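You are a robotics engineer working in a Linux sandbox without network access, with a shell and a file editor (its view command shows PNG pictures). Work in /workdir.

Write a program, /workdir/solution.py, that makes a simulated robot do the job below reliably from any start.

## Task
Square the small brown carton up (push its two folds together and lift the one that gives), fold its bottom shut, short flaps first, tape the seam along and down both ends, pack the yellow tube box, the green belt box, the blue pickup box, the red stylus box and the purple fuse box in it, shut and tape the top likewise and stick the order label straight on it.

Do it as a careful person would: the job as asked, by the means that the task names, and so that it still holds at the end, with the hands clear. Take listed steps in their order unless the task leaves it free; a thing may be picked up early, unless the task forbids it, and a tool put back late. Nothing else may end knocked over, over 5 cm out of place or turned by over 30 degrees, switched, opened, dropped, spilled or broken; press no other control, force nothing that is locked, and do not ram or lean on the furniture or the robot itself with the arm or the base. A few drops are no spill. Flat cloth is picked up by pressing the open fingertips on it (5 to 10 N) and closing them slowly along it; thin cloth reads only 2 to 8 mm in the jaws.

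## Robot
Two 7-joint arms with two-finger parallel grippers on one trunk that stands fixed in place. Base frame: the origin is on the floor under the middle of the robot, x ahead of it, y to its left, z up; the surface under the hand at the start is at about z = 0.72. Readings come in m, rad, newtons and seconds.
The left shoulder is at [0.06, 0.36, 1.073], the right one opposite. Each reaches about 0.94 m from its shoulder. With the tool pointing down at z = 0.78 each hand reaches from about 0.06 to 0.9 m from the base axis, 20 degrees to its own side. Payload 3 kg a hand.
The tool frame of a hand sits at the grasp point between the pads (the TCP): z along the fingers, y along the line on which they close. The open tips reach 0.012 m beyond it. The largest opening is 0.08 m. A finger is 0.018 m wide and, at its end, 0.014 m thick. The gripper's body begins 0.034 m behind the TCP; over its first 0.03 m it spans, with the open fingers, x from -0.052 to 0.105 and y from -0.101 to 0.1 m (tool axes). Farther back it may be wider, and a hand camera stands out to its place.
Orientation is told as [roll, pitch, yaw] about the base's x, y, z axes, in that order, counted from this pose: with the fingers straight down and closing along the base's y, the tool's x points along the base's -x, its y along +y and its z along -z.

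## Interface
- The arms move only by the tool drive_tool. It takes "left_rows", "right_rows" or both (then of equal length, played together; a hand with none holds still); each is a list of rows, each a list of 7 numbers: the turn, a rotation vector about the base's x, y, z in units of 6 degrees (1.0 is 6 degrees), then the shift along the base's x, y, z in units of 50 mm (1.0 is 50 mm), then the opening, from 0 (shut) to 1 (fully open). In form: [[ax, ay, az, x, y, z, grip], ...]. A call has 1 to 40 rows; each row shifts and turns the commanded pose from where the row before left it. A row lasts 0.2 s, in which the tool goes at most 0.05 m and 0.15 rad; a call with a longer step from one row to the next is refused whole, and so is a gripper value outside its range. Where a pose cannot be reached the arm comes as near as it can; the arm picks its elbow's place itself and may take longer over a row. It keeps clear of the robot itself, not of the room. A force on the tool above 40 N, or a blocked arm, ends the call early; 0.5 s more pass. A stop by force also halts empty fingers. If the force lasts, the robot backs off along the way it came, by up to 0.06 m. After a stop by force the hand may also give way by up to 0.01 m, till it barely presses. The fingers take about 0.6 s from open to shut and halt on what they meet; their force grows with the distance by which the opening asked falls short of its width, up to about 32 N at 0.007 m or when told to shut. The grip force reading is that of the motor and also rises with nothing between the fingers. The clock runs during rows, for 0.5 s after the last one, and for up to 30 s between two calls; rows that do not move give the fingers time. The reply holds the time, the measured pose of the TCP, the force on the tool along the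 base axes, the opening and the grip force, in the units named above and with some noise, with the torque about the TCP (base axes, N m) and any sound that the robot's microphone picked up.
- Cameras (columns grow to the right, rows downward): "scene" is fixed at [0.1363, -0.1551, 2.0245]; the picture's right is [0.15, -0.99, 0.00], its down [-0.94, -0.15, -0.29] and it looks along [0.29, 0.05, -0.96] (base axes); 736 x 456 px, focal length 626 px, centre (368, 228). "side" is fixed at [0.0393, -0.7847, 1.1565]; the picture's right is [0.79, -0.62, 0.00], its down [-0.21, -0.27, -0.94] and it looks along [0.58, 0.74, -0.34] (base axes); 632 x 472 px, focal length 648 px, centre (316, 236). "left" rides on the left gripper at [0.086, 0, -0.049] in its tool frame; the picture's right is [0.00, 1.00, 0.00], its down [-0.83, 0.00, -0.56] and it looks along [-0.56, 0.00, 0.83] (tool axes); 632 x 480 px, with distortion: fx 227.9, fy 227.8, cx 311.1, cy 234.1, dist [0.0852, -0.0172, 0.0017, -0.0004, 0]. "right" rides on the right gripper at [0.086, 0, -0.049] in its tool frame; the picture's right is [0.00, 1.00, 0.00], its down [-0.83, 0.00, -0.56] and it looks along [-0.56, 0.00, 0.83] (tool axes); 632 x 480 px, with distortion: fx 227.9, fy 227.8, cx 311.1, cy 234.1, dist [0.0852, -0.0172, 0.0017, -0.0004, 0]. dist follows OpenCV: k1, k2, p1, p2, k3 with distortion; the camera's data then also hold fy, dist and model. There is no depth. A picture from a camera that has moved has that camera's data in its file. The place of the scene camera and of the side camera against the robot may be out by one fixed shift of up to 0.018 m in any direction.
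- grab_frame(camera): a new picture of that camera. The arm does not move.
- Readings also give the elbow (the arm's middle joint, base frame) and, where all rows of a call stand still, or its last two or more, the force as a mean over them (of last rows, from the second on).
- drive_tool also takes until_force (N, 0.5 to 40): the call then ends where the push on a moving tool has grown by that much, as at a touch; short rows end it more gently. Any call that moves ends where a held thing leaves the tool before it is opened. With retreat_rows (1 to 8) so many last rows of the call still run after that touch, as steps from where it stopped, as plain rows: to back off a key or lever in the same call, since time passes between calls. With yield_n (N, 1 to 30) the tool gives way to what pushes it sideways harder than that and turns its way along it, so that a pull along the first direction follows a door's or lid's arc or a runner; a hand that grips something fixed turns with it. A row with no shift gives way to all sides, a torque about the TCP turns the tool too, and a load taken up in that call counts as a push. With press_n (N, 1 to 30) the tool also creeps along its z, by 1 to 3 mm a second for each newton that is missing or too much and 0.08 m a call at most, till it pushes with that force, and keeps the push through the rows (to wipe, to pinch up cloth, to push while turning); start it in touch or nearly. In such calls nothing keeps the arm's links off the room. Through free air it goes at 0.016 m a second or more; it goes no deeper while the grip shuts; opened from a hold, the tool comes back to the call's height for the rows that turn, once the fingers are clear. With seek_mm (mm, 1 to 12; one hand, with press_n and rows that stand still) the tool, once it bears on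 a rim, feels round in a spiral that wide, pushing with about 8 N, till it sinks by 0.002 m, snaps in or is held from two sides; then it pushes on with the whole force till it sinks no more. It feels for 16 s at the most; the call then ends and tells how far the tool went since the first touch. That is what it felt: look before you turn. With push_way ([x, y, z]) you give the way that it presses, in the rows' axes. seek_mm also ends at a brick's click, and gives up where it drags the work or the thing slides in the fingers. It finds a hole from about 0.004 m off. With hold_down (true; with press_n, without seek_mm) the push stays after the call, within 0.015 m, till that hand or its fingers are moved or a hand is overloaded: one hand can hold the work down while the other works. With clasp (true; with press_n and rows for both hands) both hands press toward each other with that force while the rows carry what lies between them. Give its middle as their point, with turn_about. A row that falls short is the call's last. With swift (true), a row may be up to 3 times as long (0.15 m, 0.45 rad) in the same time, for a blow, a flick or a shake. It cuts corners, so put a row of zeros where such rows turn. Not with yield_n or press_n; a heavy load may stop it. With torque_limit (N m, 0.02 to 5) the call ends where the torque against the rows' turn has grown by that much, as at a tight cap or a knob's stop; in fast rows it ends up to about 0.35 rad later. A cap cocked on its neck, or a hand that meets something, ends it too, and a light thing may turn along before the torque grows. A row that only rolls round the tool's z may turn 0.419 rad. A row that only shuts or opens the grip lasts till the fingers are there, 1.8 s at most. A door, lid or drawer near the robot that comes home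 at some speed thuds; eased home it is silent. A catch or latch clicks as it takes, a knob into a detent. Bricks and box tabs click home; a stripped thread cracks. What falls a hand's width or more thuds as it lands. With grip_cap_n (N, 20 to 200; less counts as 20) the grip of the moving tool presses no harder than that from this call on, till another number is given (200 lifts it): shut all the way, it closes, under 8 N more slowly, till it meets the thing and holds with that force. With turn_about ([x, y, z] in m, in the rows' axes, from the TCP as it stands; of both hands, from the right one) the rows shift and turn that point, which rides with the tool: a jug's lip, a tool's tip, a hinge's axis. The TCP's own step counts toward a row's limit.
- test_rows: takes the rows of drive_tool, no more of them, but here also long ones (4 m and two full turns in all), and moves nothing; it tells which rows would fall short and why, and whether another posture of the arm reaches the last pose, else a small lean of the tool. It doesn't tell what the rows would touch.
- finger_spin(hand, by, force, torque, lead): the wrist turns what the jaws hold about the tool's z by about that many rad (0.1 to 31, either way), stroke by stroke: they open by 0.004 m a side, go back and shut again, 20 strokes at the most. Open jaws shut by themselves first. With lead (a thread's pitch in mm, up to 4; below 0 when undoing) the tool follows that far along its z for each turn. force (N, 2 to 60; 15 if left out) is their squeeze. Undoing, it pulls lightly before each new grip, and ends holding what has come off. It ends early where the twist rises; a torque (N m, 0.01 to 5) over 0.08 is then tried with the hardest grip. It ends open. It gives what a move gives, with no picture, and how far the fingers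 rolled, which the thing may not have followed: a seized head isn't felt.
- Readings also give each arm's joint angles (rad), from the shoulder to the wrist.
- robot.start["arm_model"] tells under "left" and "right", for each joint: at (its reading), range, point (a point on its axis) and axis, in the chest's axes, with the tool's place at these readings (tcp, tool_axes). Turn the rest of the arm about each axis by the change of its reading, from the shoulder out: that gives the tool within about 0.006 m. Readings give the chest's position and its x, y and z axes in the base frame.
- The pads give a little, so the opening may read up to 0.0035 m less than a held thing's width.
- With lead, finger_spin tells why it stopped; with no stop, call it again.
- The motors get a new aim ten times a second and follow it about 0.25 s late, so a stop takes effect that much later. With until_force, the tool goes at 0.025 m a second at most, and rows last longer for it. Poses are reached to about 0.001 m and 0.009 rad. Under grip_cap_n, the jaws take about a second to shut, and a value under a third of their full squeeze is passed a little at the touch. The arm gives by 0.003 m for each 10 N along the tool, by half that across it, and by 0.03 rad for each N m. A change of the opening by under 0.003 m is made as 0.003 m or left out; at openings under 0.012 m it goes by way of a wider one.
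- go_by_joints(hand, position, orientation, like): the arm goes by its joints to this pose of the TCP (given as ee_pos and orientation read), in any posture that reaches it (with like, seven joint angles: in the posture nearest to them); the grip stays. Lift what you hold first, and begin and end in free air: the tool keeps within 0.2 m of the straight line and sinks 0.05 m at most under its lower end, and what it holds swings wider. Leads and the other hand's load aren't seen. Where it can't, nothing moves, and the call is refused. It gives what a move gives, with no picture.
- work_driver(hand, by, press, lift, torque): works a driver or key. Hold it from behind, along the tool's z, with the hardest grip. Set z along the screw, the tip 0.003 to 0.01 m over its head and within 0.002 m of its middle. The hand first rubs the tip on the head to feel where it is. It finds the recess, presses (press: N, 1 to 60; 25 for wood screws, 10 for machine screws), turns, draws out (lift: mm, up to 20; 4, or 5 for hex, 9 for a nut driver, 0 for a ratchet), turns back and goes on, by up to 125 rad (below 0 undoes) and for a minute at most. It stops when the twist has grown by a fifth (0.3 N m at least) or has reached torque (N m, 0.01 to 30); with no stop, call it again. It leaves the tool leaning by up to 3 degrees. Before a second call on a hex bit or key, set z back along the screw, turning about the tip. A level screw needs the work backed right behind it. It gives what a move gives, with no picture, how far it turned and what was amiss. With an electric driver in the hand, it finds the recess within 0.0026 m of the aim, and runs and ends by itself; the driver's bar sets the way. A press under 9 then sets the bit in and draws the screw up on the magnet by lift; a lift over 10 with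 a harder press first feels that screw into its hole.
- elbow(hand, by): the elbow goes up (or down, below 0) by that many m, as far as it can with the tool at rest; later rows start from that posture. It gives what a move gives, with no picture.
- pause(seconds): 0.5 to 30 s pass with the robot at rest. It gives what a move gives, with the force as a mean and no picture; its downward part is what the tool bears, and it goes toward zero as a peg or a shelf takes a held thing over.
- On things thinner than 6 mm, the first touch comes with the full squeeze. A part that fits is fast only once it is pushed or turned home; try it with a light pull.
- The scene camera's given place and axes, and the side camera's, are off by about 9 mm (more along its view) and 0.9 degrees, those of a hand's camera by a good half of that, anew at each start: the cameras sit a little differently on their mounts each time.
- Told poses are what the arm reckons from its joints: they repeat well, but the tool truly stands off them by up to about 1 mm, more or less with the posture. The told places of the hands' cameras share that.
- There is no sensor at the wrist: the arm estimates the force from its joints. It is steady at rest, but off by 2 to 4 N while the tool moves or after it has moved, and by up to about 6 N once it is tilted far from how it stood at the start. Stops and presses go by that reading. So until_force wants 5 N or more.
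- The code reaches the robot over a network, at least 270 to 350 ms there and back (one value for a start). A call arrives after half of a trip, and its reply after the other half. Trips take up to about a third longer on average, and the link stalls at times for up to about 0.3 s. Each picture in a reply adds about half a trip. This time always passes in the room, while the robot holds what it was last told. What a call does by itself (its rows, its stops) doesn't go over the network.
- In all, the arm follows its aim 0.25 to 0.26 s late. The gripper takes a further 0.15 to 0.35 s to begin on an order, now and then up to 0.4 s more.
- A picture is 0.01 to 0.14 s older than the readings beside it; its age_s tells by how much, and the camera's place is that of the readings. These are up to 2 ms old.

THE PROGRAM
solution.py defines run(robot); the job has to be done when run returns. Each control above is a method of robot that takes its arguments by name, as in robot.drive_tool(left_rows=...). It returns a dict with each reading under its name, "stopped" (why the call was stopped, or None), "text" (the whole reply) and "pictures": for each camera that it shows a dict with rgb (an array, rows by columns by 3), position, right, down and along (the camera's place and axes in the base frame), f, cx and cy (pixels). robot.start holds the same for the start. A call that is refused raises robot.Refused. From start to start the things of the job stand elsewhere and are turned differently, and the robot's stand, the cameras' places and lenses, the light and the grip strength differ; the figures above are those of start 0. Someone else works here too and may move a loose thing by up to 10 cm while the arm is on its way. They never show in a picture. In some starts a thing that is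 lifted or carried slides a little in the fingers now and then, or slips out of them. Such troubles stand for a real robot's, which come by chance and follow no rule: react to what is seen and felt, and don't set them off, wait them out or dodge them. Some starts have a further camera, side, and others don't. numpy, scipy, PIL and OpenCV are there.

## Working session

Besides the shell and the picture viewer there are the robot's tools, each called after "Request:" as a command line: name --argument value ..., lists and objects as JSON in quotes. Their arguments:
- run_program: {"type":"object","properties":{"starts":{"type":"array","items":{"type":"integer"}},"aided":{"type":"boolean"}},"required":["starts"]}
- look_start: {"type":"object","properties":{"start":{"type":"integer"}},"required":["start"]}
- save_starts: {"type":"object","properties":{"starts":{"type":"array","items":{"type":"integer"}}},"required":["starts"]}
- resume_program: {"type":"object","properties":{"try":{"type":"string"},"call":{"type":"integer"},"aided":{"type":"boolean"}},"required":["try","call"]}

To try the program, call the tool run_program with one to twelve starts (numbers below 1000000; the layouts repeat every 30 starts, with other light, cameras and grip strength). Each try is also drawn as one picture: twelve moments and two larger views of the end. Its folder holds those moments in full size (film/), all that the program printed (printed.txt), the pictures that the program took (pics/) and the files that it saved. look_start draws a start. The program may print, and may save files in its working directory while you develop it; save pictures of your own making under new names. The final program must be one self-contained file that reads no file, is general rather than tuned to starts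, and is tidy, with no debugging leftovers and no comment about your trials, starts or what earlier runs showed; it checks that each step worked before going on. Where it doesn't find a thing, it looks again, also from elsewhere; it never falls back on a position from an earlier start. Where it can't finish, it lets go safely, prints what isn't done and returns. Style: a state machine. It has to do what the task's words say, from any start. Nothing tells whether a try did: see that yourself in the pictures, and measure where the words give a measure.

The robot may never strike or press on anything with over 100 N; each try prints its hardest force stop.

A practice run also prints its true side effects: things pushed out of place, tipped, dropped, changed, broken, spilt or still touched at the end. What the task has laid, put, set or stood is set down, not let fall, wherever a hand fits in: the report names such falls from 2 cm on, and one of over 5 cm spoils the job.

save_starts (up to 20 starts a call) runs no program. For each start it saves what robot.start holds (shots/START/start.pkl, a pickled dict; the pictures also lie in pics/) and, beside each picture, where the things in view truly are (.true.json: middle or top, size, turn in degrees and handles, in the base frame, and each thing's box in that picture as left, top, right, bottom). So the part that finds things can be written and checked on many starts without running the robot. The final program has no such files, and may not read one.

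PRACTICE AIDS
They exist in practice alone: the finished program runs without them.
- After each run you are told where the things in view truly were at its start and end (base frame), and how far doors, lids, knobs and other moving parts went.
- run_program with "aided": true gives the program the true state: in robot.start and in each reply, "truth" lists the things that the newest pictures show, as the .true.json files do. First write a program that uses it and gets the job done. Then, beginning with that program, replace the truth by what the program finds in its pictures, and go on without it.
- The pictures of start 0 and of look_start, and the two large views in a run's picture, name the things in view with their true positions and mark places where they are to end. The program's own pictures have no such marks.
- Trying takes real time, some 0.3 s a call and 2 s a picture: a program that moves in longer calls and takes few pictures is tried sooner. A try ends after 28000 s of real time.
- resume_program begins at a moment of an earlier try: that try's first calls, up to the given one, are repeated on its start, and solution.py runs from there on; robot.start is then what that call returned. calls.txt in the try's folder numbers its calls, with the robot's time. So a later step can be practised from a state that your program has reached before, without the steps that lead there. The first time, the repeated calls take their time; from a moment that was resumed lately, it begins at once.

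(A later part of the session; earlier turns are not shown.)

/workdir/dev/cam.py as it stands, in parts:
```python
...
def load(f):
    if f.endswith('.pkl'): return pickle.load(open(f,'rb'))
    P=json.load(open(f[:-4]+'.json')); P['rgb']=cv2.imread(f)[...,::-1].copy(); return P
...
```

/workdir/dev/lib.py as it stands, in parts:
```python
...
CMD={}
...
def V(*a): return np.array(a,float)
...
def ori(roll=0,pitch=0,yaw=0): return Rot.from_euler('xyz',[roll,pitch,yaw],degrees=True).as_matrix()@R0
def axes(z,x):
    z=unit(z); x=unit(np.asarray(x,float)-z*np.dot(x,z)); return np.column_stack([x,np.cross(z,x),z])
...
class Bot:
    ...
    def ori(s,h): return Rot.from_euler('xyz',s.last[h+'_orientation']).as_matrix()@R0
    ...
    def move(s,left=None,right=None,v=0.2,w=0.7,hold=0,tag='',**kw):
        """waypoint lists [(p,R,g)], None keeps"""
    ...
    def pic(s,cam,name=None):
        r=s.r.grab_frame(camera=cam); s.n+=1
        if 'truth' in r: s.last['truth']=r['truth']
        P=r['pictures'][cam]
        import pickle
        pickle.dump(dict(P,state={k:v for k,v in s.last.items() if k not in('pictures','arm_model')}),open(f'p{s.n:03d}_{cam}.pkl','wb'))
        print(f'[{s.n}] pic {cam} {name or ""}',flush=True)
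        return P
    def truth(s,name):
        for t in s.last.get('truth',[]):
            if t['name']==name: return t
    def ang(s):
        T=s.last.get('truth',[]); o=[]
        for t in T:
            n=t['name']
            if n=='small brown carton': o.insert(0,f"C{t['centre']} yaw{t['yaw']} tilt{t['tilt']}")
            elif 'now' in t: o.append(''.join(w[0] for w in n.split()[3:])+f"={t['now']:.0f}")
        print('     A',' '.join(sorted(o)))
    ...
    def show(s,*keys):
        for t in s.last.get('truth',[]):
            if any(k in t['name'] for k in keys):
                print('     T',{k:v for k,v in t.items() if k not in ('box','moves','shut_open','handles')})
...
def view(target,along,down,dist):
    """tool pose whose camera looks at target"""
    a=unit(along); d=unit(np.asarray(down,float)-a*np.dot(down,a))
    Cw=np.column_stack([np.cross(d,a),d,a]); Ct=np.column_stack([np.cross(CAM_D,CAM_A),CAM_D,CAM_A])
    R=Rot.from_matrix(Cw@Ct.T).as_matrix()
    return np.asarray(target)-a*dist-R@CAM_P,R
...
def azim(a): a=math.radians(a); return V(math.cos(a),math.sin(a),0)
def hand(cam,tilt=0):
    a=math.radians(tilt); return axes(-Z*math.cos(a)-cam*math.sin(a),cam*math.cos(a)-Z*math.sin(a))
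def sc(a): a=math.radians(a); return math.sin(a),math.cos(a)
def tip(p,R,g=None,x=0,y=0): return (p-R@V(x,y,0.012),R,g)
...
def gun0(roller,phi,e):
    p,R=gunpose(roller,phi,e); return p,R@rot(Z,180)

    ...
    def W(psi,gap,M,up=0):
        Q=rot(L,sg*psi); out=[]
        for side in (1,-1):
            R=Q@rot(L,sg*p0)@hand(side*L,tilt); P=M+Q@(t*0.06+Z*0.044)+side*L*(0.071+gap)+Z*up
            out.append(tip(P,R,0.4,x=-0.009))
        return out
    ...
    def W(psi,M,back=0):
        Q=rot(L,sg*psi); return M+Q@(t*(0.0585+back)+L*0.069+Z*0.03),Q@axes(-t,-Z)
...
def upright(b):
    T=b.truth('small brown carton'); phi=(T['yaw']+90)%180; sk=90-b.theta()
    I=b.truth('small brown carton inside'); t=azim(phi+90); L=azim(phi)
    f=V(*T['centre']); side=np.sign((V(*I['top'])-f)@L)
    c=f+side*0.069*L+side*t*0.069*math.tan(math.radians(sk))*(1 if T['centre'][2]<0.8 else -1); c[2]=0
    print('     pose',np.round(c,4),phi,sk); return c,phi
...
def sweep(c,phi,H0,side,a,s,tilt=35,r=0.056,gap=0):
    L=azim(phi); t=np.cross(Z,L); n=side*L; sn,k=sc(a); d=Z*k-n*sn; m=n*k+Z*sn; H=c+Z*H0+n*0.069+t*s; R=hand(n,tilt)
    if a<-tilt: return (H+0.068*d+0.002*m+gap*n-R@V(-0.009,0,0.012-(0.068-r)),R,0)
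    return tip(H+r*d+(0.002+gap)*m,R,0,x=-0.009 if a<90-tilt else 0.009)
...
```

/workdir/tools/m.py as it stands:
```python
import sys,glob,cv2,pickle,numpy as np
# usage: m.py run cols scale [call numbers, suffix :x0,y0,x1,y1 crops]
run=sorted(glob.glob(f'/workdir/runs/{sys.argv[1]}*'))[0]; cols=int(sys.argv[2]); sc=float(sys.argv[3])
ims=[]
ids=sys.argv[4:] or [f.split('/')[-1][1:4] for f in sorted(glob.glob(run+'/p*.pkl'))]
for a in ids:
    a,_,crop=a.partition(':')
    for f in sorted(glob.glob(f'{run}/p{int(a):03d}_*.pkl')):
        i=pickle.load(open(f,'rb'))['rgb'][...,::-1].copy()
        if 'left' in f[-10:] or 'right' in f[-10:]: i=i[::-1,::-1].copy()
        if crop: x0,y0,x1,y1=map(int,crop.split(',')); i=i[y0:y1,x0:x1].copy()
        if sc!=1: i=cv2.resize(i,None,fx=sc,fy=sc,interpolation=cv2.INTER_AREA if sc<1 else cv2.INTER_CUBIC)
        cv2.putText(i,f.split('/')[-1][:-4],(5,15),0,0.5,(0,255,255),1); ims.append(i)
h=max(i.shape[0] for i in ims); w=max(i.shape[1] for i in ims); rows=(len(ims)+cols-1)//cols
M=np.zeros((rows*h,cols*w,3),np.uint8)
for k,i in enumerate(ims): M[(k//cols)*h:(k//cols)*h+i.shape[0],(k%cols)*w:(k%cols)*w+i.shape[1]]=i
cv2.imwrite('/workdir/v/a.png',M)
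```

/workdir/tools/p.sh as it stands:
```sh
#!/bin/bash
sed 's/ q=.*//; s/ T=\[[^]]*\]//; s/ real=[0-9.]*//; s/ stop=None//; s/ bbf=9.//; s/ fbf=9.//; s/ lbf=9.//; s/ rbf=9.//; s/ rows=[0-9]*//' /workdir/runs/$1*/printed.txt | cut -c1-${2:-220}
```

```bash
cd /workdir; cat >> dev/lib.py <<'E'
def close2(b,c,phi,H0,a0,dbg=True):
    L=azim(phi); t=np.cross(Z,L); C=c+Z*H0
    R=hand(L,12); P=C+0.03*L-Z*0.004
    def S(side,a,s,g=0.5,**k): p,R,_=sweep(c,phi,H0,side,a,s,**k); return p,R,g
    s0=0.05 if a0<-40 else 0
    p=S(-1,a0,s0,gap=0.012)
    b.move(left=[tip(P+Z*0.1,R,1),tip(P+Z*0.035,R),tip(P+Z*0.001,R,x=0.009)],right=[(p[0]-L*0.03+Z*0.1,p[1],0.5),(p[0]-L*0.015+Z*0.04,),p],v=[0.2,0.15,0.08],hold=1,tag='both'); b.ang()
    for A in ([a for a in (-100,-85,-70,-55,-36,-20) if a>=a0],(0,20,38)):
        if A: b.move(right=[S(-1,a,np.interp(a,[-70,0],[s0,0]),tilt=np.interp(a,[0,45],[35,42])) for a in A],v=0.1,tag='both'); b.ang()
    b.move(left=[tip(P+Z*0.04+L*0.005,R,1),tip(P+Z*0.1+L*0.06,R,1)],tag='both'); b.ang()
    p=S(1,a0,0,gap=0.012)
    b.move(right=[S(-1,60,0,tilt=35),S(-1,75,0,tilt=25,r=0.045),S(-1,88,0,tilt=12,r=0.03),S(-1,90,0,tilt=12,r=0.03,gap=-0.004)],left=[(p[0]+L*0.03+Z*0.1,p[1],0.5),(p[0]+L*0.015+Z*0.04,),(p[0]+L*0.01+Z*0.03,),p],v=[0.1,0.1,0.1,0.05],hold=1,tag='both'); b.ang()
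    for A in ([a for a in (-100,-85,-70,-55,-36,-20) if a>=a0],(0,20,40),(60,75,90)):
        if A: b.move(left=[S(1,a,0,tilt=np.interp(a,[0,45],[35,42])) for a in A],v=0.1,tag='both'); b.ang()
    b.move(left=[S(1,90,0,tilt=42),S(1,90,0,tilt=42,gap=0.06),(C+L*0.2+Z*0.15,hand(L,0))],right=[S(-1,90,0,tilt=12,r=0.03,gap=-0.004),S(-1,90,0,tilt=12,r=0.03,gap=0.07),(C-L*0.25+Z*0.17,hand(t,0))],tag='both'); b.ang()
def pin(b,c,phi,H,s=0.06,g=1,pre=0.005):
    L=azim(phi); t=np.cross(Z,L); R=hand(t,10); P=c+Z*H+t*s
    b.move(left=[tip(P+Z*0.09,R,g),tip(P+Z*0.012,R,x=0.009),tip(P-Z*pre,R,x=0.009)],v=[0.2,0.1,0.03],hold=1,tag='left'); b.ang()
def tape(b,c,phi,H,gun):
    L=azim(phi); t=np.cross(Z,L); C=c+Z*H
    G=lambda s,z,e: gun0(C+t*s+Z*z,phi,e)
    def go(*W,v=0.05,hold=1,**kw):
        b.move(right=[G(*w) for w in W],v=v,hold=hold,tag='both '+str(np.round(W[-1],4)),**kw)
    b.move(right=[(gun+Z*0.15,ori(),0.5),(gun+Z*0.015,),(gun,)],v=[0.2,0.2,0.04],tag='')
    b.move(right=(None,None,0),hold=4,tag='right')
    p,R=G(0,0.05,90); p[2]=max(p[2],1.0)
    b.move(right=[(V(gun[0],gun[1],1.0),),(p-L*0.22,R),G(-0.135,0.04,100)],tag='right')
    go((-0.135,-0.02,110),(-0.125,-0.066,113),v=0.12)
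    go((-0.1095,-0.066,113),v=0.03,hold=3); b.ang()
    go((-0.1095,-0.045,113),(-0.1095,-0.004,113),(-0.107,0.005,110),(-0.1,0.0095,100),(-0.09,0.009,85),(-0.05,0.009,85)); b.ang()
    R=hand(L,45); P=C+0.052*L
    b.move(left=[(b.p['left']+Z*0.05,None,1),(b.p['left']+Z*0.07+L*0.14,),tip(P+L*0.08+Z*0.08,R,1,x=0.009)],tag=''); b.ang()
    go((0.04,0.009,80),v=0.1)
    b.move(left=[tip(P+Z*0.01,R,1,x=0.009),tip(P-Z*0.006,R,1,x=0.009)],v=[0.1,0.03],tag='')
    go((0.095,0.0098,75),(0.11,0.0098,70),(0.125,0.0,55),(0.125,-0.02,30),(0.125,-0.03,30),v=0.1)
    go((0.1105,-0.03,30),(0.1105,-0.066,30),v=0.03,hold=2)
    go((0.115,-0.068,45),(0.118,-0.072,53))
    go((0.16,-0.05,55),(0.16,0.1,80),v=0.15); b.pic('side'); b.ang()
    p,R=G(0,0.05,90); p[2]=max(p[2],1.0)
    b.move(left=[(b.p['left']+Z*0.05+L*0.02,),(C+Z*0.1+L*0.15,hand(L,0))],right=[(None,),(p-L*0.22,R)],tag='both')
    b.move(right=[(V(gun[0],gun[1],1.0),ori()),(gun+Z*0.016,),(gun+Z*0.0015,)],v=[.2,.2,.03],hold=1,tag='right')
    b.move(right=[(None,None,0.5)],hold=3,tag='right')
    b.move(right=[(gun+Z*0.2,)],tag='')
E
(cat dev/lib.py; python3 - <<'E'
import json
d=json.load(open('/workdir/runs/041_start0/cmd.json')); print('CMD041=',{k:d[k] for k in ['369.4']})
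E
cat <<'E'
def lab(robot):
    b=Bot(robot); b.q=True; b.show('label')
    T=b.truth('order label'); print([t['name'] for t in b.last['truth']])
    p=35; s,k=sc(p); z=V(k,0,-s); R=axes(z,-Y); P=V(0.585,-0.410,0.805)
    b.move(right=[(V(0.48,-0.41,1.0),ori(yaw=90),0.4),tip(P-z*0.06+Z*0.05,R),tip(P-z*0.04,R),tip(P,R)],left=[(None,),(*view(P+X*0.0,V(0,-1,-0.45),-Z,0.25),1)],v=[0.2,0.2,0.1,0.05],hold=1,tag='both'); b.pic('left'); b.pic('right')
    b.move(right=(None,None,0),hold=3,tag='right'); b.pic('left'); b.show('label')
    for d in (V(-0.005,0,0.01),V(-0.01,0,0.03),V(-0.03,0,0.06),V(-0.09,0,0.08)):
        b.move(right=tip(P+d,R),v=0.04,hold=2,tag='right'); b.pic('left'); b.show('label')
    b.pic('right')
    s,k=sc(60); z=V(k,0,-s); R=axes(z,-Y)
    b.move(right=tip(P+d+Z*0.03,R),hold=3,tag='right'); b.pic('left'); b.show('label')
    Q=V(0.47,-0.22,0.737)
    b.move(right=[tip(Q+Z*0.16,R),tip(Q+Z*0.10,R)],left=[(*view(Q+X*0.03+Z*0.03,V(0,-1,-0.8),-Z,0.25),1)],hold=2,tag='right'); b.pic('left'); b.show('label')
def run(robot):
    if robot.start['t']<1: return lab(robot)
    CMD.update(CMD041); b=Bot(robot); c=V(0.5152,-0.1801,0); phi=105
    close2(b,c,phi,0.818,-100); b.pic('scene'); b.pic('side'); b.ang(); c,phi=upright(b)
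    pin(b,c,phi,0.820); b.pic('side'); b.ang()
    tape(b,c,phi,0.820,V(0.59,-0.521,0.774)); b.pic('scene'); b.pic('side'); b.ang(); b.show('tape','gun')
E
) > solution.py; python3 -c "
import json; d=json.load(open('/workdir/shots/0/pics/000_scene.true.json'))
for t in (d if isinstance(d,list) else d.get('things',d)): 
    if 'label' in t['name'] or 'gun' in t['name']: print(t)"; sed -n 148,151p runs/041_start0/calls.txt | cut -c1-150
```

```text
{'name': 'order label', 'centre': [0.614, -0.41, 0.805], 'size': [0.06, 0.09, 0.0], 'yaw': -90.0, 'tilt': 0, 'foot_top_z': [0.804, 0.806], 'box': [504, 186, 537, 230]}
{'name': 'label feeder', 'centre': [0.652, -0.41, 0.767], 'size': [0.12, 0.118, 0.075], 'yaw': -90.0, 'tilt': 0, 'foot_top_z': [0.73, 0.805], 'box': [502, 163, 552, 227]}
148 369.4 s drive_tool
149 369.7 s grab_frame
150 374.9 s drive_tool
151 375.2 s grab_frame
```

Request:
run_program --starts '[0]' --aided true

```text
start 0: the program ran to its end; ended at 31 s after 18 calls; force stops 0; side effects: sc label is still touched; picture: runs/042_start0/film.png
truly, at the start (base frame, m): small brown carton middle [0.528, -0.084, 0.732], turned -90.0 degrees; yellow tube box middle [0.679, 0.102, 0.747], turned -90.0 degrees; small brown carton inside top [0.491, -0.084, 0.801], turned -90.0 degrees; green belt box middle [0.599, 0.103, 0.741], turned -90.0 degrees; blue pickup box middle [0.514, 0.148, 0.747], turned -90.0 degrees; red stylus box middle [0.513, 0.068, 0.743], turned -90.0 degrees; purple fuse box middle [0.434, 0.104, 0.741], turned -90.0 degrees; order label middle [0.614, -0.41, 0.805], turned -90.0 degrees; small brown carton back wall middle [0.527, -0.219, 0.74], turned to 178.0 degrees (shut 90.0, open 0.0); small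 brown carton back top flap middle [0.604, -0.22, 0.74], turned to 0.0 degrees (shut 90.0, open 0.0); small brown carton right wall middle [0.527, -0.252, 0.734], turned to 2.0 degrees (shut 90.0, open 0.0); small brown carton right top flap middle [0.6, -0.252, 0.734], turned to -0.0 degrees (shut 90.0, open 0.0); packing job board middle [0.552, -0.202, 0.725], turned -90.0 degrees; small brown carton back bottom flap middle [0.449, -0.219, 0.74], turned to 0.0 degrees (shut 90.0, open 0.0); small brown carton right bottom flap middle [0.453, -0.251, 0.734], turned to -0.0 degrees (shut 90.0, open 0.0); label feeder middle [0.652, -0.41, 0.767], turned -90.0 degrees
truly, at the end (base frame, m): yellow tube box middle [0.679, 0.103, 0.747], turned -90.0 degrees; small brown carton inside top [0.49, -0.084, 0.801], turned -90.0 degrees; green belt box middle [0.599, 0.103, 0.741], turned -90.0 degrees; blue pickup box middle [0.514, 0.148, 0.747], turned -90.0 degrees; red stylus box middle [0.513, 0.068, 0.743], turned -90.0 degrees; purple fuse box middle [0.434, 0.104, 0.741], turned -90.0 degrees; order label middle [0.483, -0.221, 0.81], turned -90.0 degrees; small brown carton left wall middle [0.528, -0.052, 0.738], turned to 2.0 degrees (shut 90.0, open 0.0); small brown carton left bottom flap middle [0.454, -0.051, 0.738], turned to 0.0 degrees (shut 90.0, open 0.0); small brown carton back bottom flap middle [0.449, -0.219, 0.74], turned to 0.0 degrees (shut 90.0, open 0.0); small brown carton front bottom flap middle [0.45, -0.084, 0.732], turned to 0.0 degrees (shut 90.0, open 0.0); small brown carton right bottom flap middle [0.453, -0.251, 0.734], turned to -0.0 degrees (shut 90.0, open 0.0); small brown carton back wall middle [0.527, -0.219, 0.74],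 turned to 178.0 degrees (shut 90.0, open 0.0); small brown carton right wall middle [0.527, -0.252, 0.734], turned to 2.0 degrees (shut 90.0, open 0.0); small brown carton left top flap middle [0.601, -0.052, 0.738], turned to 0.0 degrees (shut 90.0, open 0.0); small brown carton front top flap middle [0.605, -0.085, 0.732], turned to 0.0 degrees (shut 90.0, open 0.0)
truly, parts that move: small brown carton back wall turns from 90 (shut) to 0 (open) degrees: 178 at the start, 178 to 178 on the way, 178 at the end; small brown carton back top flap turns from 90 (shut) to 0 (open) degrees: 0 at the start, 0 to 0 on the way, 0 at the end; small brown carton right wall turns from 90 (shut) to 0 (open) degrees: 2 at the start, 2 to 2 on the way, 2 at the end; small brown carton right top flap turns from 90 (shut) to 0 (open) degrees: -0 at the start, -0 to -0 on the way, -0 at the end; small brown carton back bottom flap turns from 90 (shut) to 0 (open) degrees: 0 at the start, 0 to 0 on the way, 0 at the end; small brown carton right bottom flap turns from 90 (shut) to 0 (open) degrees: -0 at the start, -0 to -0 on the way, -0 at the end; small brown carton front top flap turns from 90 (shut) to 0 (open) degrees: 0 at the start, 0 to 0 on the way, 0 at the end; small brown carton left wall turns from 90 (shut) to 0 (open) degrees: 2 at the start, 2 to 2 on the way, 2 at the end
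5], 'size': [0.06, 0.09, 0.0], 'yaw': -90.0, 'tilt': 25, 'foot_top_z': [0.805, 0.844]}
     T {'name': 'label feeder', 'centre': [0.652, -0.41, 0.767], 'size': [0.12, 0.118, 0.075], 'yaw': -90.0, 'tilt': 0, 'foot_top_z': [0.73, 0.805]}
[10] right right rows=7 real=13.6 t=20.6 stop=None 
     r p=[0.5452, -0.4104, 0.8713] e=[ 0.  -0.4 -0.6] er=[-0.1 -0.   0. ] F=[-0.52, 2.51, -0.16] T=[-0.28, -0.15, -0.22] w=0.0003 gf=32.0 q=[-1.862, 1.401, 1.262, 2.615, -2.74, 0.74, -0.237]
[11] pic left 
     T {'name': 'order label', 'centre': [0.576, -0.41, 0.845], 'size': [0.06, 0.09, 0.0], 'yaw': -90.0, 'tilt': 41, 'foot_top_z': [0.816, 0.874]}
     T {'name': 'label feeder', 'centre': [0.652, -0.41, 0.767], 'size': [0.12, 0.118, 0.075], 'yaw': -90.0, 'tilt': 0, 'foot_top_z': [0.73, 0.805]}
[12] right right rows=10 real=16.5 t=23.9 stop=None 
     r p=[0.4854, -0.4105, 0.8909] e=[ 0.2 -0.5 -1. ] er=[-0.1 -0.   0. ] F=[-0.24, 3.75, -0.84] T=[-0.42, -0.17, -0.32] w=0.0003 gf=32.1 q=[-2.07, 1.319, 1.3, 2.796, -2.74, 0.696, -0.23]
[13] pic left 
     T {'name': 'order label', 'centre': [0.516, -0.411, 0.865], 'size': [0.06, 0.09, 0.0], 'yaw': -90.0, 'tilt': 42, 'foot_top_z': [0.835, 0.894]}
     T {'name': 'label feeder', 'centre': [0.652, -0.41, 0.767], 'size': [0.12, 0.118, 0.075], 'yaw': -90.0, 'tilt': 0, 'foot_top_z': [0.73, 0.805]}
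[14] pic right 
[15] right right rows=7 real=12.2 t=27.1 stop=None 
     r p=[0.4899, -0.4108, 0.9249] e=[ 0.9 -0.8 -0.5] er=[-0.1 -0.2  0.1] F=[1.12, 1.73, 0.1] T=[-0.26, 0.1, -0.08] w=0.0003 gf=31.5 q=[-2.011, 1.051, 1.602, 2.738, -1.808, 0.744, -0.595]
[16] pic left 
     T {'name': 'order label', 'centre': [0.508, -0.411, 0.888], 'size': [0.06, 0.09, 0.0], 'yaw': -90.0, 'tilt': 64, 'foot_top_z': [0.848, 0.929]}
     T {'name': 'label feeder', 'centre': [0.652, -0.41, 0.767], 'size': [0.12, 0.118, 0.075], 'yaw': -90.0, 'tilt': 0, 'foot_top_z': [0.73, 0.805]}
[17] right left+right rows=9 real=16.5 t=30.3 stop=None 
     l p=[0.4999, -0.0678, 0.8337] e=[-0.1 -0.7  0. ] er=[-0.1 -0.1 -0.1] F=[0.92, -0.84, -0.62] T=[-0.13, 0.04, -0.02] w=0.08 gf=0.1 q=[-0.18, 0.876, 0.714, 2.08, 1.737, 0.911, 0.187]
     r p=[0.4645, -0.2202, 0.847] e=[ 0.5 -0.2 -0.4] er=[ 0.   0.1 -0.1] F=[1.04, 2.13, -0.7] T=[-0.29, -0.09, -0.07] w=0.0003 gf=32.1 q=[-1.316, 1.0, 1.412, 2.714, -2.079, 0.955, 0.11]
[18] pic left 
     T {'name': 'order label', 'centre': [0.483, -0.221, 0.81], 'size': [0.06, 0.09, 0.0], 'yaw': -90.0, 'tilt': 64, 'foot_top_z': [0.77, 0.851]}
```

Request:
resume_program --try "041_start0" --call 149 --aided true

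```text
start 0: the program ran to its end; ended at 464 s after 33 calls; force stops 1, the hardest at 40 N; side effects: sc carton front top is still touched; picture: runs/043_start0/film.png
truly, at the start (base frame, m): small brown carton middle [0.528, -0.084, 0.732], turned -90.0 degrees; yellow tube box middle [0.679, 0.102, 0.747], turned -90.0 degrees; small brown carton inside top [0.491, -0.084, 0.801], turned -90.0 degrees; green belt box middle [0.599, 0.103, 0.741], turned -90.0 degrees; blue pickup box middle [0.514, 0.148, 0.747], turned -90.0 degrees; red stylus box middle [0.513, 0.068, 0.743], turned -90.0 degrees; purple fuse box middle [0.434, 0.104, 0.741], turned -90.0 degrees; order label middle [0.614, -0.41, 0.805], turned -90.0 degrees; small brown carton back wall middle [0.527, -0.219, 0.74], turned to 178.0 degrees (shut 90.0, open 0.0); small brown carton back top flap middle [0.604, -0.22, 0.74], turned to 0.0 degrees (shut 90.0, open 0.0); small brown carton right wall middle [0.527, -0.252, 0.734], turned to 2.0 degrees (shut 90.0, open 0.0); small brown carton right top flap middle [0.6, -0.252, 0.734], turned to -0.0 degrees (shut 90.0, open 0.0); packing job board middle [0.552, -0.202, 0.725], turned -90.0 degrees; small brown carton back bottom flap middle [0.449, -0.219, 0.74], turned to 0.0 degrees (shut 90.0, open 0.0); small brown carton right bottom flap middle [0.453, -0.251, 0.734], turned to -0.0 degrees (shut 90.0, open 0.0); label feeder middle [0.652, -0.41, 0.767], turned -90.0 degrees
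truly, at the end (base frame, m): small brown carton middle [0.29, -0.15, 0.712], turned 146.0 degrees; yellow tube box middle [0.286, -0.06, 0.717], turned -161.0 degrees; small brown carton inside top [0.334, -0.085, 0.711], turned 146.0 degrees; green belt box middle [0.32, -0.128, 0.705], turned -34.0 degrees; blue pickup box middle [0.279, -0.056, 0.66], turned 150.0 degrees; red stylus box middle [0.296, -0.081, 0.688], turned -168.0 degrees; purple fuse box middle [0.278, -0.099, 0.648], turned 150.0 degrees; order label middle [0.614, -0.41, 0.805], turned -90.0 degrees; small brown carton left wall middle [0.356, -0.12, 0.808], turned to 87.6 degrees (shut 90.0, open 0.0); small brown carton left bottom flap middle [0.37, -0.109, 0.759], turned to 89.7 degrees (shut 90.0, open 0.0); red tape gun middle [0.544, -0.537, 0.759], turned 180.0 degrees; small brown carton left top flap middle [0.304, -0.109, 0.804], turned to 87.7 degrees (shut 90.0, open 0.0); label feeder middle [0.652, -0.41, 0.767], turned -90.0 degrees; small brown carton back wall middle [0.314, -0.019, 0.748], turned to 92.4 degrees (shut 90.0, open 0.0); small brown carton back bottom flap middle [0.343, -0.051, 0.713], turned to 89.9 degrees (shut 90.0, open 0.0); small brown carton back top flap middle [0.25, -0.021, 0.791], turned to 3.8 degrees (shut 90.0, open 0.0)
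truly, parts that move: small brown carton back wall turns from 90 (shut) to 0 (open) degrees: 178 at the start, 92.4 to 178 on the way, 92.4 at the end; small brown carton back top flap turns from 90 (shut) to 0 (open) degrees: 0 at the start, -143.5 to 90.5 on the way, 3.8 at the end; small brown carton right wall turns from 90 (shut) to 0 (open) degrees: 2 at the start, 2 to 87.5 on the way, 87.5 at the end; small brown carton right top flap turns from 90 (shut) to 0 (open) degrees: -0 at the start, -0 to 121.7 on the way, 87.8 at the end; small brown carton back bottom flap turns from 90 (shut) to 0 (open) degrees: 0 at the start, 0 to 90.2 on the way, 89.9 at the end; small brown carton right bottom flap turns from 90 (shut) to 0 (open) degrees: -0 at the start, -0 to 89.9 on the way, 89.7 at the end; small brown carton left top flap turns from 90 (shut) to 0 (open) degrees: 0 at the start, 0 to 119.2 on the way, 87.7 at the end; small brown carton front top flap turns from 90 (shut) to 0 (open) degrees: -0.1 at the start, -142.6 to 90.3 on the way, 27.5 at the end
439.6 stop=None 
     l p=[0.5025, -0.1237, 0.8444] e=[ 2.3 -5.8 15.6] er=[ 0.1 -0.6 -0. ] F=[1.7, -0.9, 3.0] T=[0.11, 0.37, -0.07] w=0.08 gf=0.1
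     r p=[0.2654, -0.2522, 0.9113] e=[1.1 0.4 1.9] er=[-0.1  0.6  0.1] F=[0.4, 3.8, -5.1] T=[0.1, 0.19, 0.16] w=0.0218 gf=32.1
[24] both [ 0.1105 -0.066  30.    ] right rows=11 real=29.6 t=442.6 stop=None 
     l p=[0.5021, -0.1235, 0.8435] e=[ 1.9 -5.6 14.7] er=[-0.  -0.7 -0. ] F=[0.26, -0.09, 2.06] T=[0.01, 0.26, 0.06] w=0.08 gf=0.1
     r p=[0.2794, -0.2486, 0.876] e=[1.1 0.3 2.6] er=[-0.2  0.6 -0. ] F=[-1.08, 2.56, -4.84] T=[0.09, 0.34, -0.11] w=0.0218 gf=32.7
[25] both [ 0.118 -0.072 53.   ] right rows=9 real=28.0 t=445.2 stop=None 
     l p=[0.5019, -0.1232, 0.8437] e=[ 1.7 -5.3 14.9] er=[-0.1 -0.5 -0.3] F=[1.1, 2.2, 2.4] T=[-0.2, 0.35, -0.2] w=0.08 gf=0.1
     r p=[0.3281, -0.2357, 0.9141] e=[1.4 0.2 2.4] er=[-0.4  0.3 -0.1] F=[-1.1, 2.6, -4.1] T=[-0.21, 0.18, -0.21] w=0.0218 gf=31.6
[26] both [ 0.16  0.1  80.  ] right rows=10 real=29.1 t=448.1 stop=None 
     l p=[0.5019, -0.1234, 0.8436] e=[ 1.7 -5.5 14.8] er=[-0.1 -0.5 -0.1] F=[1.6, 0.5, 2.2] T=[0.04, 0.33, -0.09] w=0.08 gf=0.1
     r p=[0.3672, -0.2241, 1.1047] e=[0.8 1.2 2.4] er=[0.1 0.3 0.1] F=[-0.4, 4.3, -4.9] T=[0.13, 0.02, 0.08] w=0.0218 gf=32.3
[27] pic side 
     A C[0.311, -0.15, 0.765] yaw157.0 tilt87 btf=4 bw=92 ftf=28 lbf=90 ltf=88 lw=88
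[28] both left+right rows=10 real=35.7 t=452.2 stop=None 
     l p=[0.4772, -0.0312, 0.9342] e=[ 1.8 -6.  14.2] er=[-0.3 -0.4 -0.5] F=[0.9, -0.1, 0.3] T=[0.19, -0.08, -0.02] w=0.08 gf=0.0
     r p=[0.6093, -0.3879, 1.0513] e=[0.9 0.3 2.3] er=[ 0.1 -0.2  0.2] F=[-0.7, 3.1, -5.8] T=[0.18, 0.08, 0.0] w=0.0218 gf=32.1
[29] right right rows=27 real=60.0 t=458.4 stop=None 
     r p=[0.5916, -0.5203, 0.7777] e=[1.6 0.7 2.2] er=[ 0.  -0.2  0.2] F=[0.8, 1.2, -3.3] T=[-0.08, -0.2, 0.14] w=0.0218 gf=32.4
[30] right right rows=4 real=22.4 t=461.3 stop=None 
     r p=[0.5907, -0.5205, 0.7771] e=[0.7 0.5 1.6] er=[ 0.  -0.2  0.2] F=[-0.67, 1.71, -0.69] T=[-0.35, -0.12, 0.18] w=0.0399 gf=0.1
[31]  right rows=5 real=12.7 t=463.1 stop=None 
     r p=[0.5908, -0.5199, 0.9752] e=[0.8 1.1 1.2] er=[ 0.1 -0.2  0.2] F=[1.4, 0.0, 1.2] T=[0.01, 0.06, 0.16] w=0.0399 gf=0.1
[32] pic scene 
[33] pic side 
     A C[0.29, -0.15, 0.712] yaw146.0 tilt73 bbf=90 btf=4 bw=92 lbf=90 ltf=88 lw=88
     T {'name': 'red tape gun', 'centre': [0.544, -0.537, 0.759], 'size': [0.307, 0.125, 0.058], 'yaw': 180.0, 'tilt': 0, 'foot_top_z': [0.73, 0.788]}
```

```bash
cd /workdir; tools/p.sh 043 170 | head -78
```

```text
[1] both left+right t=374.9 
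     l p=[0.5072, -0.1587, 0.828] e=[-1.9 -1.5 -0.6] er=[-0.1  0.2 -0.2] F=[-1.0, 2.2, 2.1] w=0.08 gf=0.1
     r p=[0.5086, -0.3415, 0.7986] e=[ 1.6  1.3 -0.5] er=[0.1 0.3 0.4] F=[-0.9, 0.8, -1.0] w=0.04 gf=0.1
     A C[0.536, -0.246, 0.775] yaw-165.0 tilt90 btf=-78 bw=92 ftf=-77 ltf=92 rtf=92 rw=88
[2] both right t=377.4 
     l p=[0.5074, -0.1584, 0.8282] e=[-1.7 -1.2 -0.4] er=[-0.1  0.1 -0.1] F=[0.0, 1.2, 2.9] w=0.08 gf=0.2
     r p=[0.5297, -0.2828, 0.8744] e=[ 1.3  1.7 -0.2] er=[-0.   0.2  0.2] F=[1.5, -0.6, -1.5] w=0.04 gf=0.1
     A C[0.537, -0.245, 0.776] yaw-165.0 tilt91 btf=-78 bw=92 ftf=-21 ltf=92 rtf=92 rw=88
[3] both right t=379.0 
     l p=[0.5074, -0.1588, 0.8283] e=[-1.7 -1.6 -0.3] er=[-0.2  0.1 -0.1] F=[-0.2, 0.4, 2.9] w=0.08 gf=0.1
     r p=[0.5298, -0.2278, 0.8659] e=[ 1.5  1.3 -0.6] er=[-0.1  0.1  0.1] F=[1.2, 1.7, -1.2] w=0.04 gf=0.2
     A C[0.537, -0.246, 0.775] yaw-165.0 tilt90 btf=-78 bw=92 ftf=39 ltf=92 rtf=92 rw=88
[4] both left t=380.6 
     l p=[0.4893, -0.0921, 0.924] e=[-2.  -1.3 -1.7] er=[-0.2  0.1 -0.1] F=[0.2, -1.2, -0.4] w=0.08 gf=0.1
     r p=[0.53, -0.2286, 0.8661] e=[ 1.7  0.5 -0.4] er=[-0.1  0.1  0.1] F=[1.1, 1.2, -0.2] w=0.04 gf=0.0
     A C[0.537, -0.245, 0.775] yaw-165.0 tilt90 btf=-78 ftf=38 ltf=88 lw=88 rtf=82 rw=88
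[5] both left+right t=384.7 
     l p=[0.473, -0.0313, 0.7977] e=[-2.1 -0.9 -1.4] er=[-0.1 -0.1  0.1] F=[-0.1, -0.3, -0.9] w=0.04 gf=0.1
     r p=[0.5252, -0.2082, 0.8349] e=[1.5 3.5 5.3] er=[ 0.2 -0.1  0.3] F=[-5.5, 3.2, 14.9] w=0.0399 gf=0.1
     A C[0.534, -0.234, 0.775] yaw-165.0 tilt87 btf=-78 bw=92 ftf=90 ltf=90 rtf=90
[6] both left t=387.0 
     l p=[0.4859, -0.0802, 0.8741] e=[-2.3 -0.8 -0.5] er=[-0.1 -0.  -0. ] F=[0.0, 3.0, 0.0] w=0.04 gf=0.1
     r p=[0.526, -0.2104, 0.8351] e=[2.3 1.3 5.5] er=[-0.  -0.1  0.3] F=[-2.8, -1.2, 13.2] w=0.0399 gf=0.0
     A C[0.535, -0.235, 0.775] yaw-165.0 tilt86 btf=-20 bw=92 ftf=90 ltf=90 lw=88 rtf=90
[7] both left t=388.4 
     l p=[0.5005, -0.1325, 0.8657] e=[-2.   0.1  0.4] er=[-0.2  0.   0.1] F=[-0.3, 3.7, 1.4] w=0.04 gf=0.1
     r p=[0.5262, -0.2104, 0.8351] e=[2.5 1.3 5.5] er=[ 0.  -0.2  0.3] F=[-3.3, 0.5, 13.7] w=0.0399 gf=0.1
     A C[0.535, -0.235, 0.775] yaw-165.0 tilt86 btf=50 bw=92 ftf=90 ltf=90 lw=88 rtf=90
[8] both left t=390.1 
     l p=[0.5104, -0.1666, 0.8378] e=[-1.1 -0.4  2.9] er=[-0.7 -0.4 -0.1] F=[-0.7, 3.4, 6.6] w=0.04 gf=0.1
     r p=[0.5259, -0.2084, 0.8347] e=[2.2 3.3 5.1] er=[0.4 0.  0.2] F=[-1.9, 3.5, 13.5] w=0.0399 gf=0.1
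     A C[0.535, -0.234, 0.775] yaw-165.0 tilt87 btf=90 bw=92 ftf=90 ltf=90 rtf=90
[9] both left+right t=393.9 
     l p=[0.4613, 0.0119, 0.9672] e=[-2.1 -1.2 -0.8] er=[-0.4  0.1  0.2] F=[0.6, -0.4, 0.8] w=0.04 gf=0.1
     r p=[0.581, -0.4206, 0.987] e=[ 1.1  1.  -1. ] er=[0.2 0.2 0.1] F=[0.9, 2.7, -0.2] w=0.04 gf=0.2
     A C[0.535, -0.236, 0.775] yaw-165.0 tilt90 btf=20 bw=92 ftf=31 ltf=88 rtf=87
[10] pic scene 
[11] pic side 
     A C[0.535, -0.236, 0.775] yaw-165.0 tilt90 btf=20 bw=92 ftf=31 ltf=88 rtf=87
     pose [ 0.5142 -0.1701  0.    ] 105.0 2.5
[12] left left t=399.8 
     l p=[0.4589, -0.1935, 0.8446] e=[-3.9 -9.6 16.2] er=[0.9 0.3 0.3] F=[-2.2, -8.8, 27.4] w=0.0788 gf=0.1
     A C[0.529, -0.212, 0.82] yaw-165.0 tilt111 btf=90 bw=92 ftf=57 rtf=96 rw=88
[13] pic side 
     A C[0.529, -0.212, 0.82] yaw-165.0 tilt111 btf=90 bw=92 ftf=57 rtf=96 rw=88
[14]  right t=402.9 
     r p=[0.5917, -0.5199, 0.7729] e=[ 1.7  1.1 -1.1] er=[ 0.2 -0.1  0. ] F=[1.9, 0.6, 1.9] w=0.04 gf=0.0
[15] right right t=405.2 
     r p=[0.5909, -0.5202, 0.7727] e=[ 0.9  0.8 -1.3] er=[ 0.1 -0.2  0. ] F=[1.69, 0.06, 1.97] w=0.0218 gf=32.3
[16] right right t=412.1 
     r p=[0.7128, -0.1316, 1.0294] e=[ 1.4  1.2 -0.9] er=[ 0.2 -0.2  0.2] F=[0.7, 4.6, -4.6] w=0.0218 gf=32.1
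[17] both [-1.25e-01 -6.60e-02  1.13e+02] right t=414.6 stop=stopped in row 8 (right hand): the force on the tool passed its limit at 40 N (the readings are from after th
     l p=[0.4654, -0.1919, 0.8455] e=[ 2.6 -8.  17.1] er=[ 1.  -0.2 -0.5] F=[2.2, -2.4, 6.4] w=0.0796 gf=0.0
     r p=[0.7385, -0.1246, 0.9139] e=[1.4 1.3 8.6] er=[-0.6 -2.1 -0.5] F=[-0.7, 3.7, -7.2] w=0.0218 gf=32.3
[18] both [-1.095e-01 -6.600e-02  1.130e+02] right t=416.8 
     l p=[0.4645, -0.1915, 0.8462] e=[ 1.7 -7.6 17.8] er=[ 0.9 -0.3 -0.4] F=[0.09, -1.89, 7.39] w=0.08 gf=0.0
     r p=[0.724, -0.1292, 0.9063] e=[1.9 0.8 1. ] er=[ 0.3 -1.6 -0.1] F=[3.29, 4.6, -7.65] w=0.0222 gf=32.4
     A C[0.542, -0.196, 0.809] yaw-156.0 tilt105 btf=90 ftf=53 rtf=90 rw=88
[19] both [-5.0e-02  9.0e-03  8.5e+01] right t=422.9 
     l p=[0.4647, -0.1899, 0.8427] e=[ 1.9 -6.  14.3] er=[ 0.7 -0.2 -0.5] F=[-0.6, 0.1, 1.7] w=0.08 gf=0.1
     r p=[0.585, -0.1659, 1.0137] e=[0.5 0.9 3.4] er=[ 0.3 -0.7 -0.2] F=[3.0, 5.8, -3.8] w=0.0218 gf=32.5
     A C[0.472, -0.188, 0.775] yaw-156.0 tilt90 btf=32 ftf=36 ltf=88 lw=88 rtf=88 rw=88
[20]  left t=427.7 
     l p=[0.4808, -0.0467, 0.9302] e=[ 1.3 -6.1 15.4] er=[-0.3 -0.9 -0.1] F=[1.7, 0.8, -0.8] w=0.08 gf=0.0
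     A C[0.468, -0.189, 0.775] yaw-157.0 tilt90 btf=32 bw=92 ftf=31 ltf=88 lw=88 rtf=88
[21] both [4.e-02 9.e-03 8.e+01] right t=429.9 
     l p=[0.4813, -0.0468, 0.9293] e=[ 1.8 -6.2 14.5] er=[-0.3 -0.9 -0.1] F=[0.9, -0.3, -0.8] w=0.08 gf=0.0
     r p=[0.4831, -0.194, 1.0136] e=[0.8 0.2 2.3] er=[ 0.1 -0.   0.1] F=[1.2, 4.3, -5.4] w=0.0218 gf=32.5
[22]  left t=432.6 
     l p=[0.5019, -0.1244, 0.8435] e=[ 1.7 -6.5 14.7] er=[-0.1 -0.7 -0.2] F=[0.7, -0.7, 1.4] w=0.08 gf=0.1
[23] both [ 0.125 -0.03  30.   ] right t=439.6 
     l p=[0.5025, -0.1237, 0.8444] e=[ 2.3 -5.8 15.6] er=[ 0.1 -0.6 -0. ] F=[1.7, -0.9, 3.0] w=0.08 gf=0.1
     r p=[0.2654, -0.2522, 0.9113] e=[1.1 0.4 1.9] er=[-0.1  0.6  0.1] F=[0.4, 3.8, -5.1] w=0.0218 gf=32.1
[24] both [ 0.1105 -0.066  30.    ] right t=442.6 
     l p=[0.5021, -0.1235, 0.8435] e=[ 1.9 -5.6 14.7] er=[-0.  -0.7 -0. ] F=[0.26, -0.09, 2.06] w=0.08 gf=0.1
     r p=[0.2794, -0.2486, 0.876] e=[1.1 0.3 2.6] er=[-0.2  0.6 -0. ] F=[-1.08, 2.56, -4.84] w=0.0218 gf=32.7
[25] both [ 0.118 -0.072 53.   ] right t=445.2 
     l p=[0.5019, -0.1232, 0.8437] e=[ 1.7 -5.3 14.9] er=[-0.1 -0.5 -0.3] F=[1.1, 2.2, 2.4] w=0.08 gf=0.1
```

```bash
cd /workdir; tools/p.sh 042 200 | grep -v feeder | head -22; python3 tools/m.py 042 4 0.6
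```

```text
     T {'name': 'order label', 'centre': [0.614, -0.41, 0.805], 'size': [0.06, 0.09, 0.0], 'yaw': -90.0, 'tilt': 0, 'foot_top_z': [0.804, 0.806]}
['small brown carton', 'yellow tube box', 'small brown carton inside', 'green belt box', 'blue pickup box', 'red stylus box', 'purple fuse box', 'order label', 'small brown carton back wall', 'small b
[1] both left+right t=10.1 
     l p=[0.5849, -0.2459, 0.8313] e=[-0.1 -0.6 -0.2] er=[-0.1 -0.2  0.1] F=[0.9, -0.4, -1.7] w=0.08 gf=0.1
     r p=[0.5761, -0.4102, 0.8112] e=[ 0.9 -0.2 -0.7] er=[-0.1 -0.   0. ] F=[1.4, 3.5, 0.3] w=0.0316 gf=0.1
[2] pic left 
[3] pic right 
[4] right right t=13.4 
     r p=[0.5769, -0.4099, 0.8184] e=[1.7 0.1 6.5] er=[ 0.  -1.2  0.1] F=[4.07, 1.35, 12.82] w=0.0005 gf=32.3
[5] pic left 
     T {'name': 'order label', 'centre': [0.61, -0.41, 0.823], 'size': [0.06, 0.09, 0.0], 'yaw': -90.0, 'tilt': 38, 'foot_top_z': [0.805, 0.842]}
[6] right right t=15.5 
     r p=[0.5707, -0.4103, 0.8209] e=[ 0.5 -0.3 -1. ] er=[-0.1 -0.   0. ] F=[1.67, 3.48, -1.06] w=0.0003 gf=31.6
[7] pic left 
     T {'name': 'order label', 'centre': [0.609, -0.41, 0.814], 'size': [0.06, 0.09, 0.0], 'yaw': -90.0, 'tilt': 2, 'foot_top_z': [0.805, 0.824]}
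[8] right right t=17.8 
     r p=[0.5659, -0.4104, 0.8414] e=[ 0.7 -0.4 -0.5] er=[-0.1 -0.   0. ] F=[0.86, 2.16, -0.12] w=0.0003 gf=32.0
[9] pic left 
     T {'name': 'order label', 'centre': [0.603, -0.411, 0.825], 'size': [0.06, 0.09, 0.0], 'yaw': -90.0, 'tilt': 25, 'foot_top_z': [0.805, 0.844]}
[10] right right t=20.6 
     r p=[0.5452, -0.4104, 0.8713] e=[ 0.  -0.4 -0.6] er=[-0.1 -0.   0. ] F=[-0.52, 2.51, -0.16] w=0.0003 gf=32.0
[11] pic left 
```

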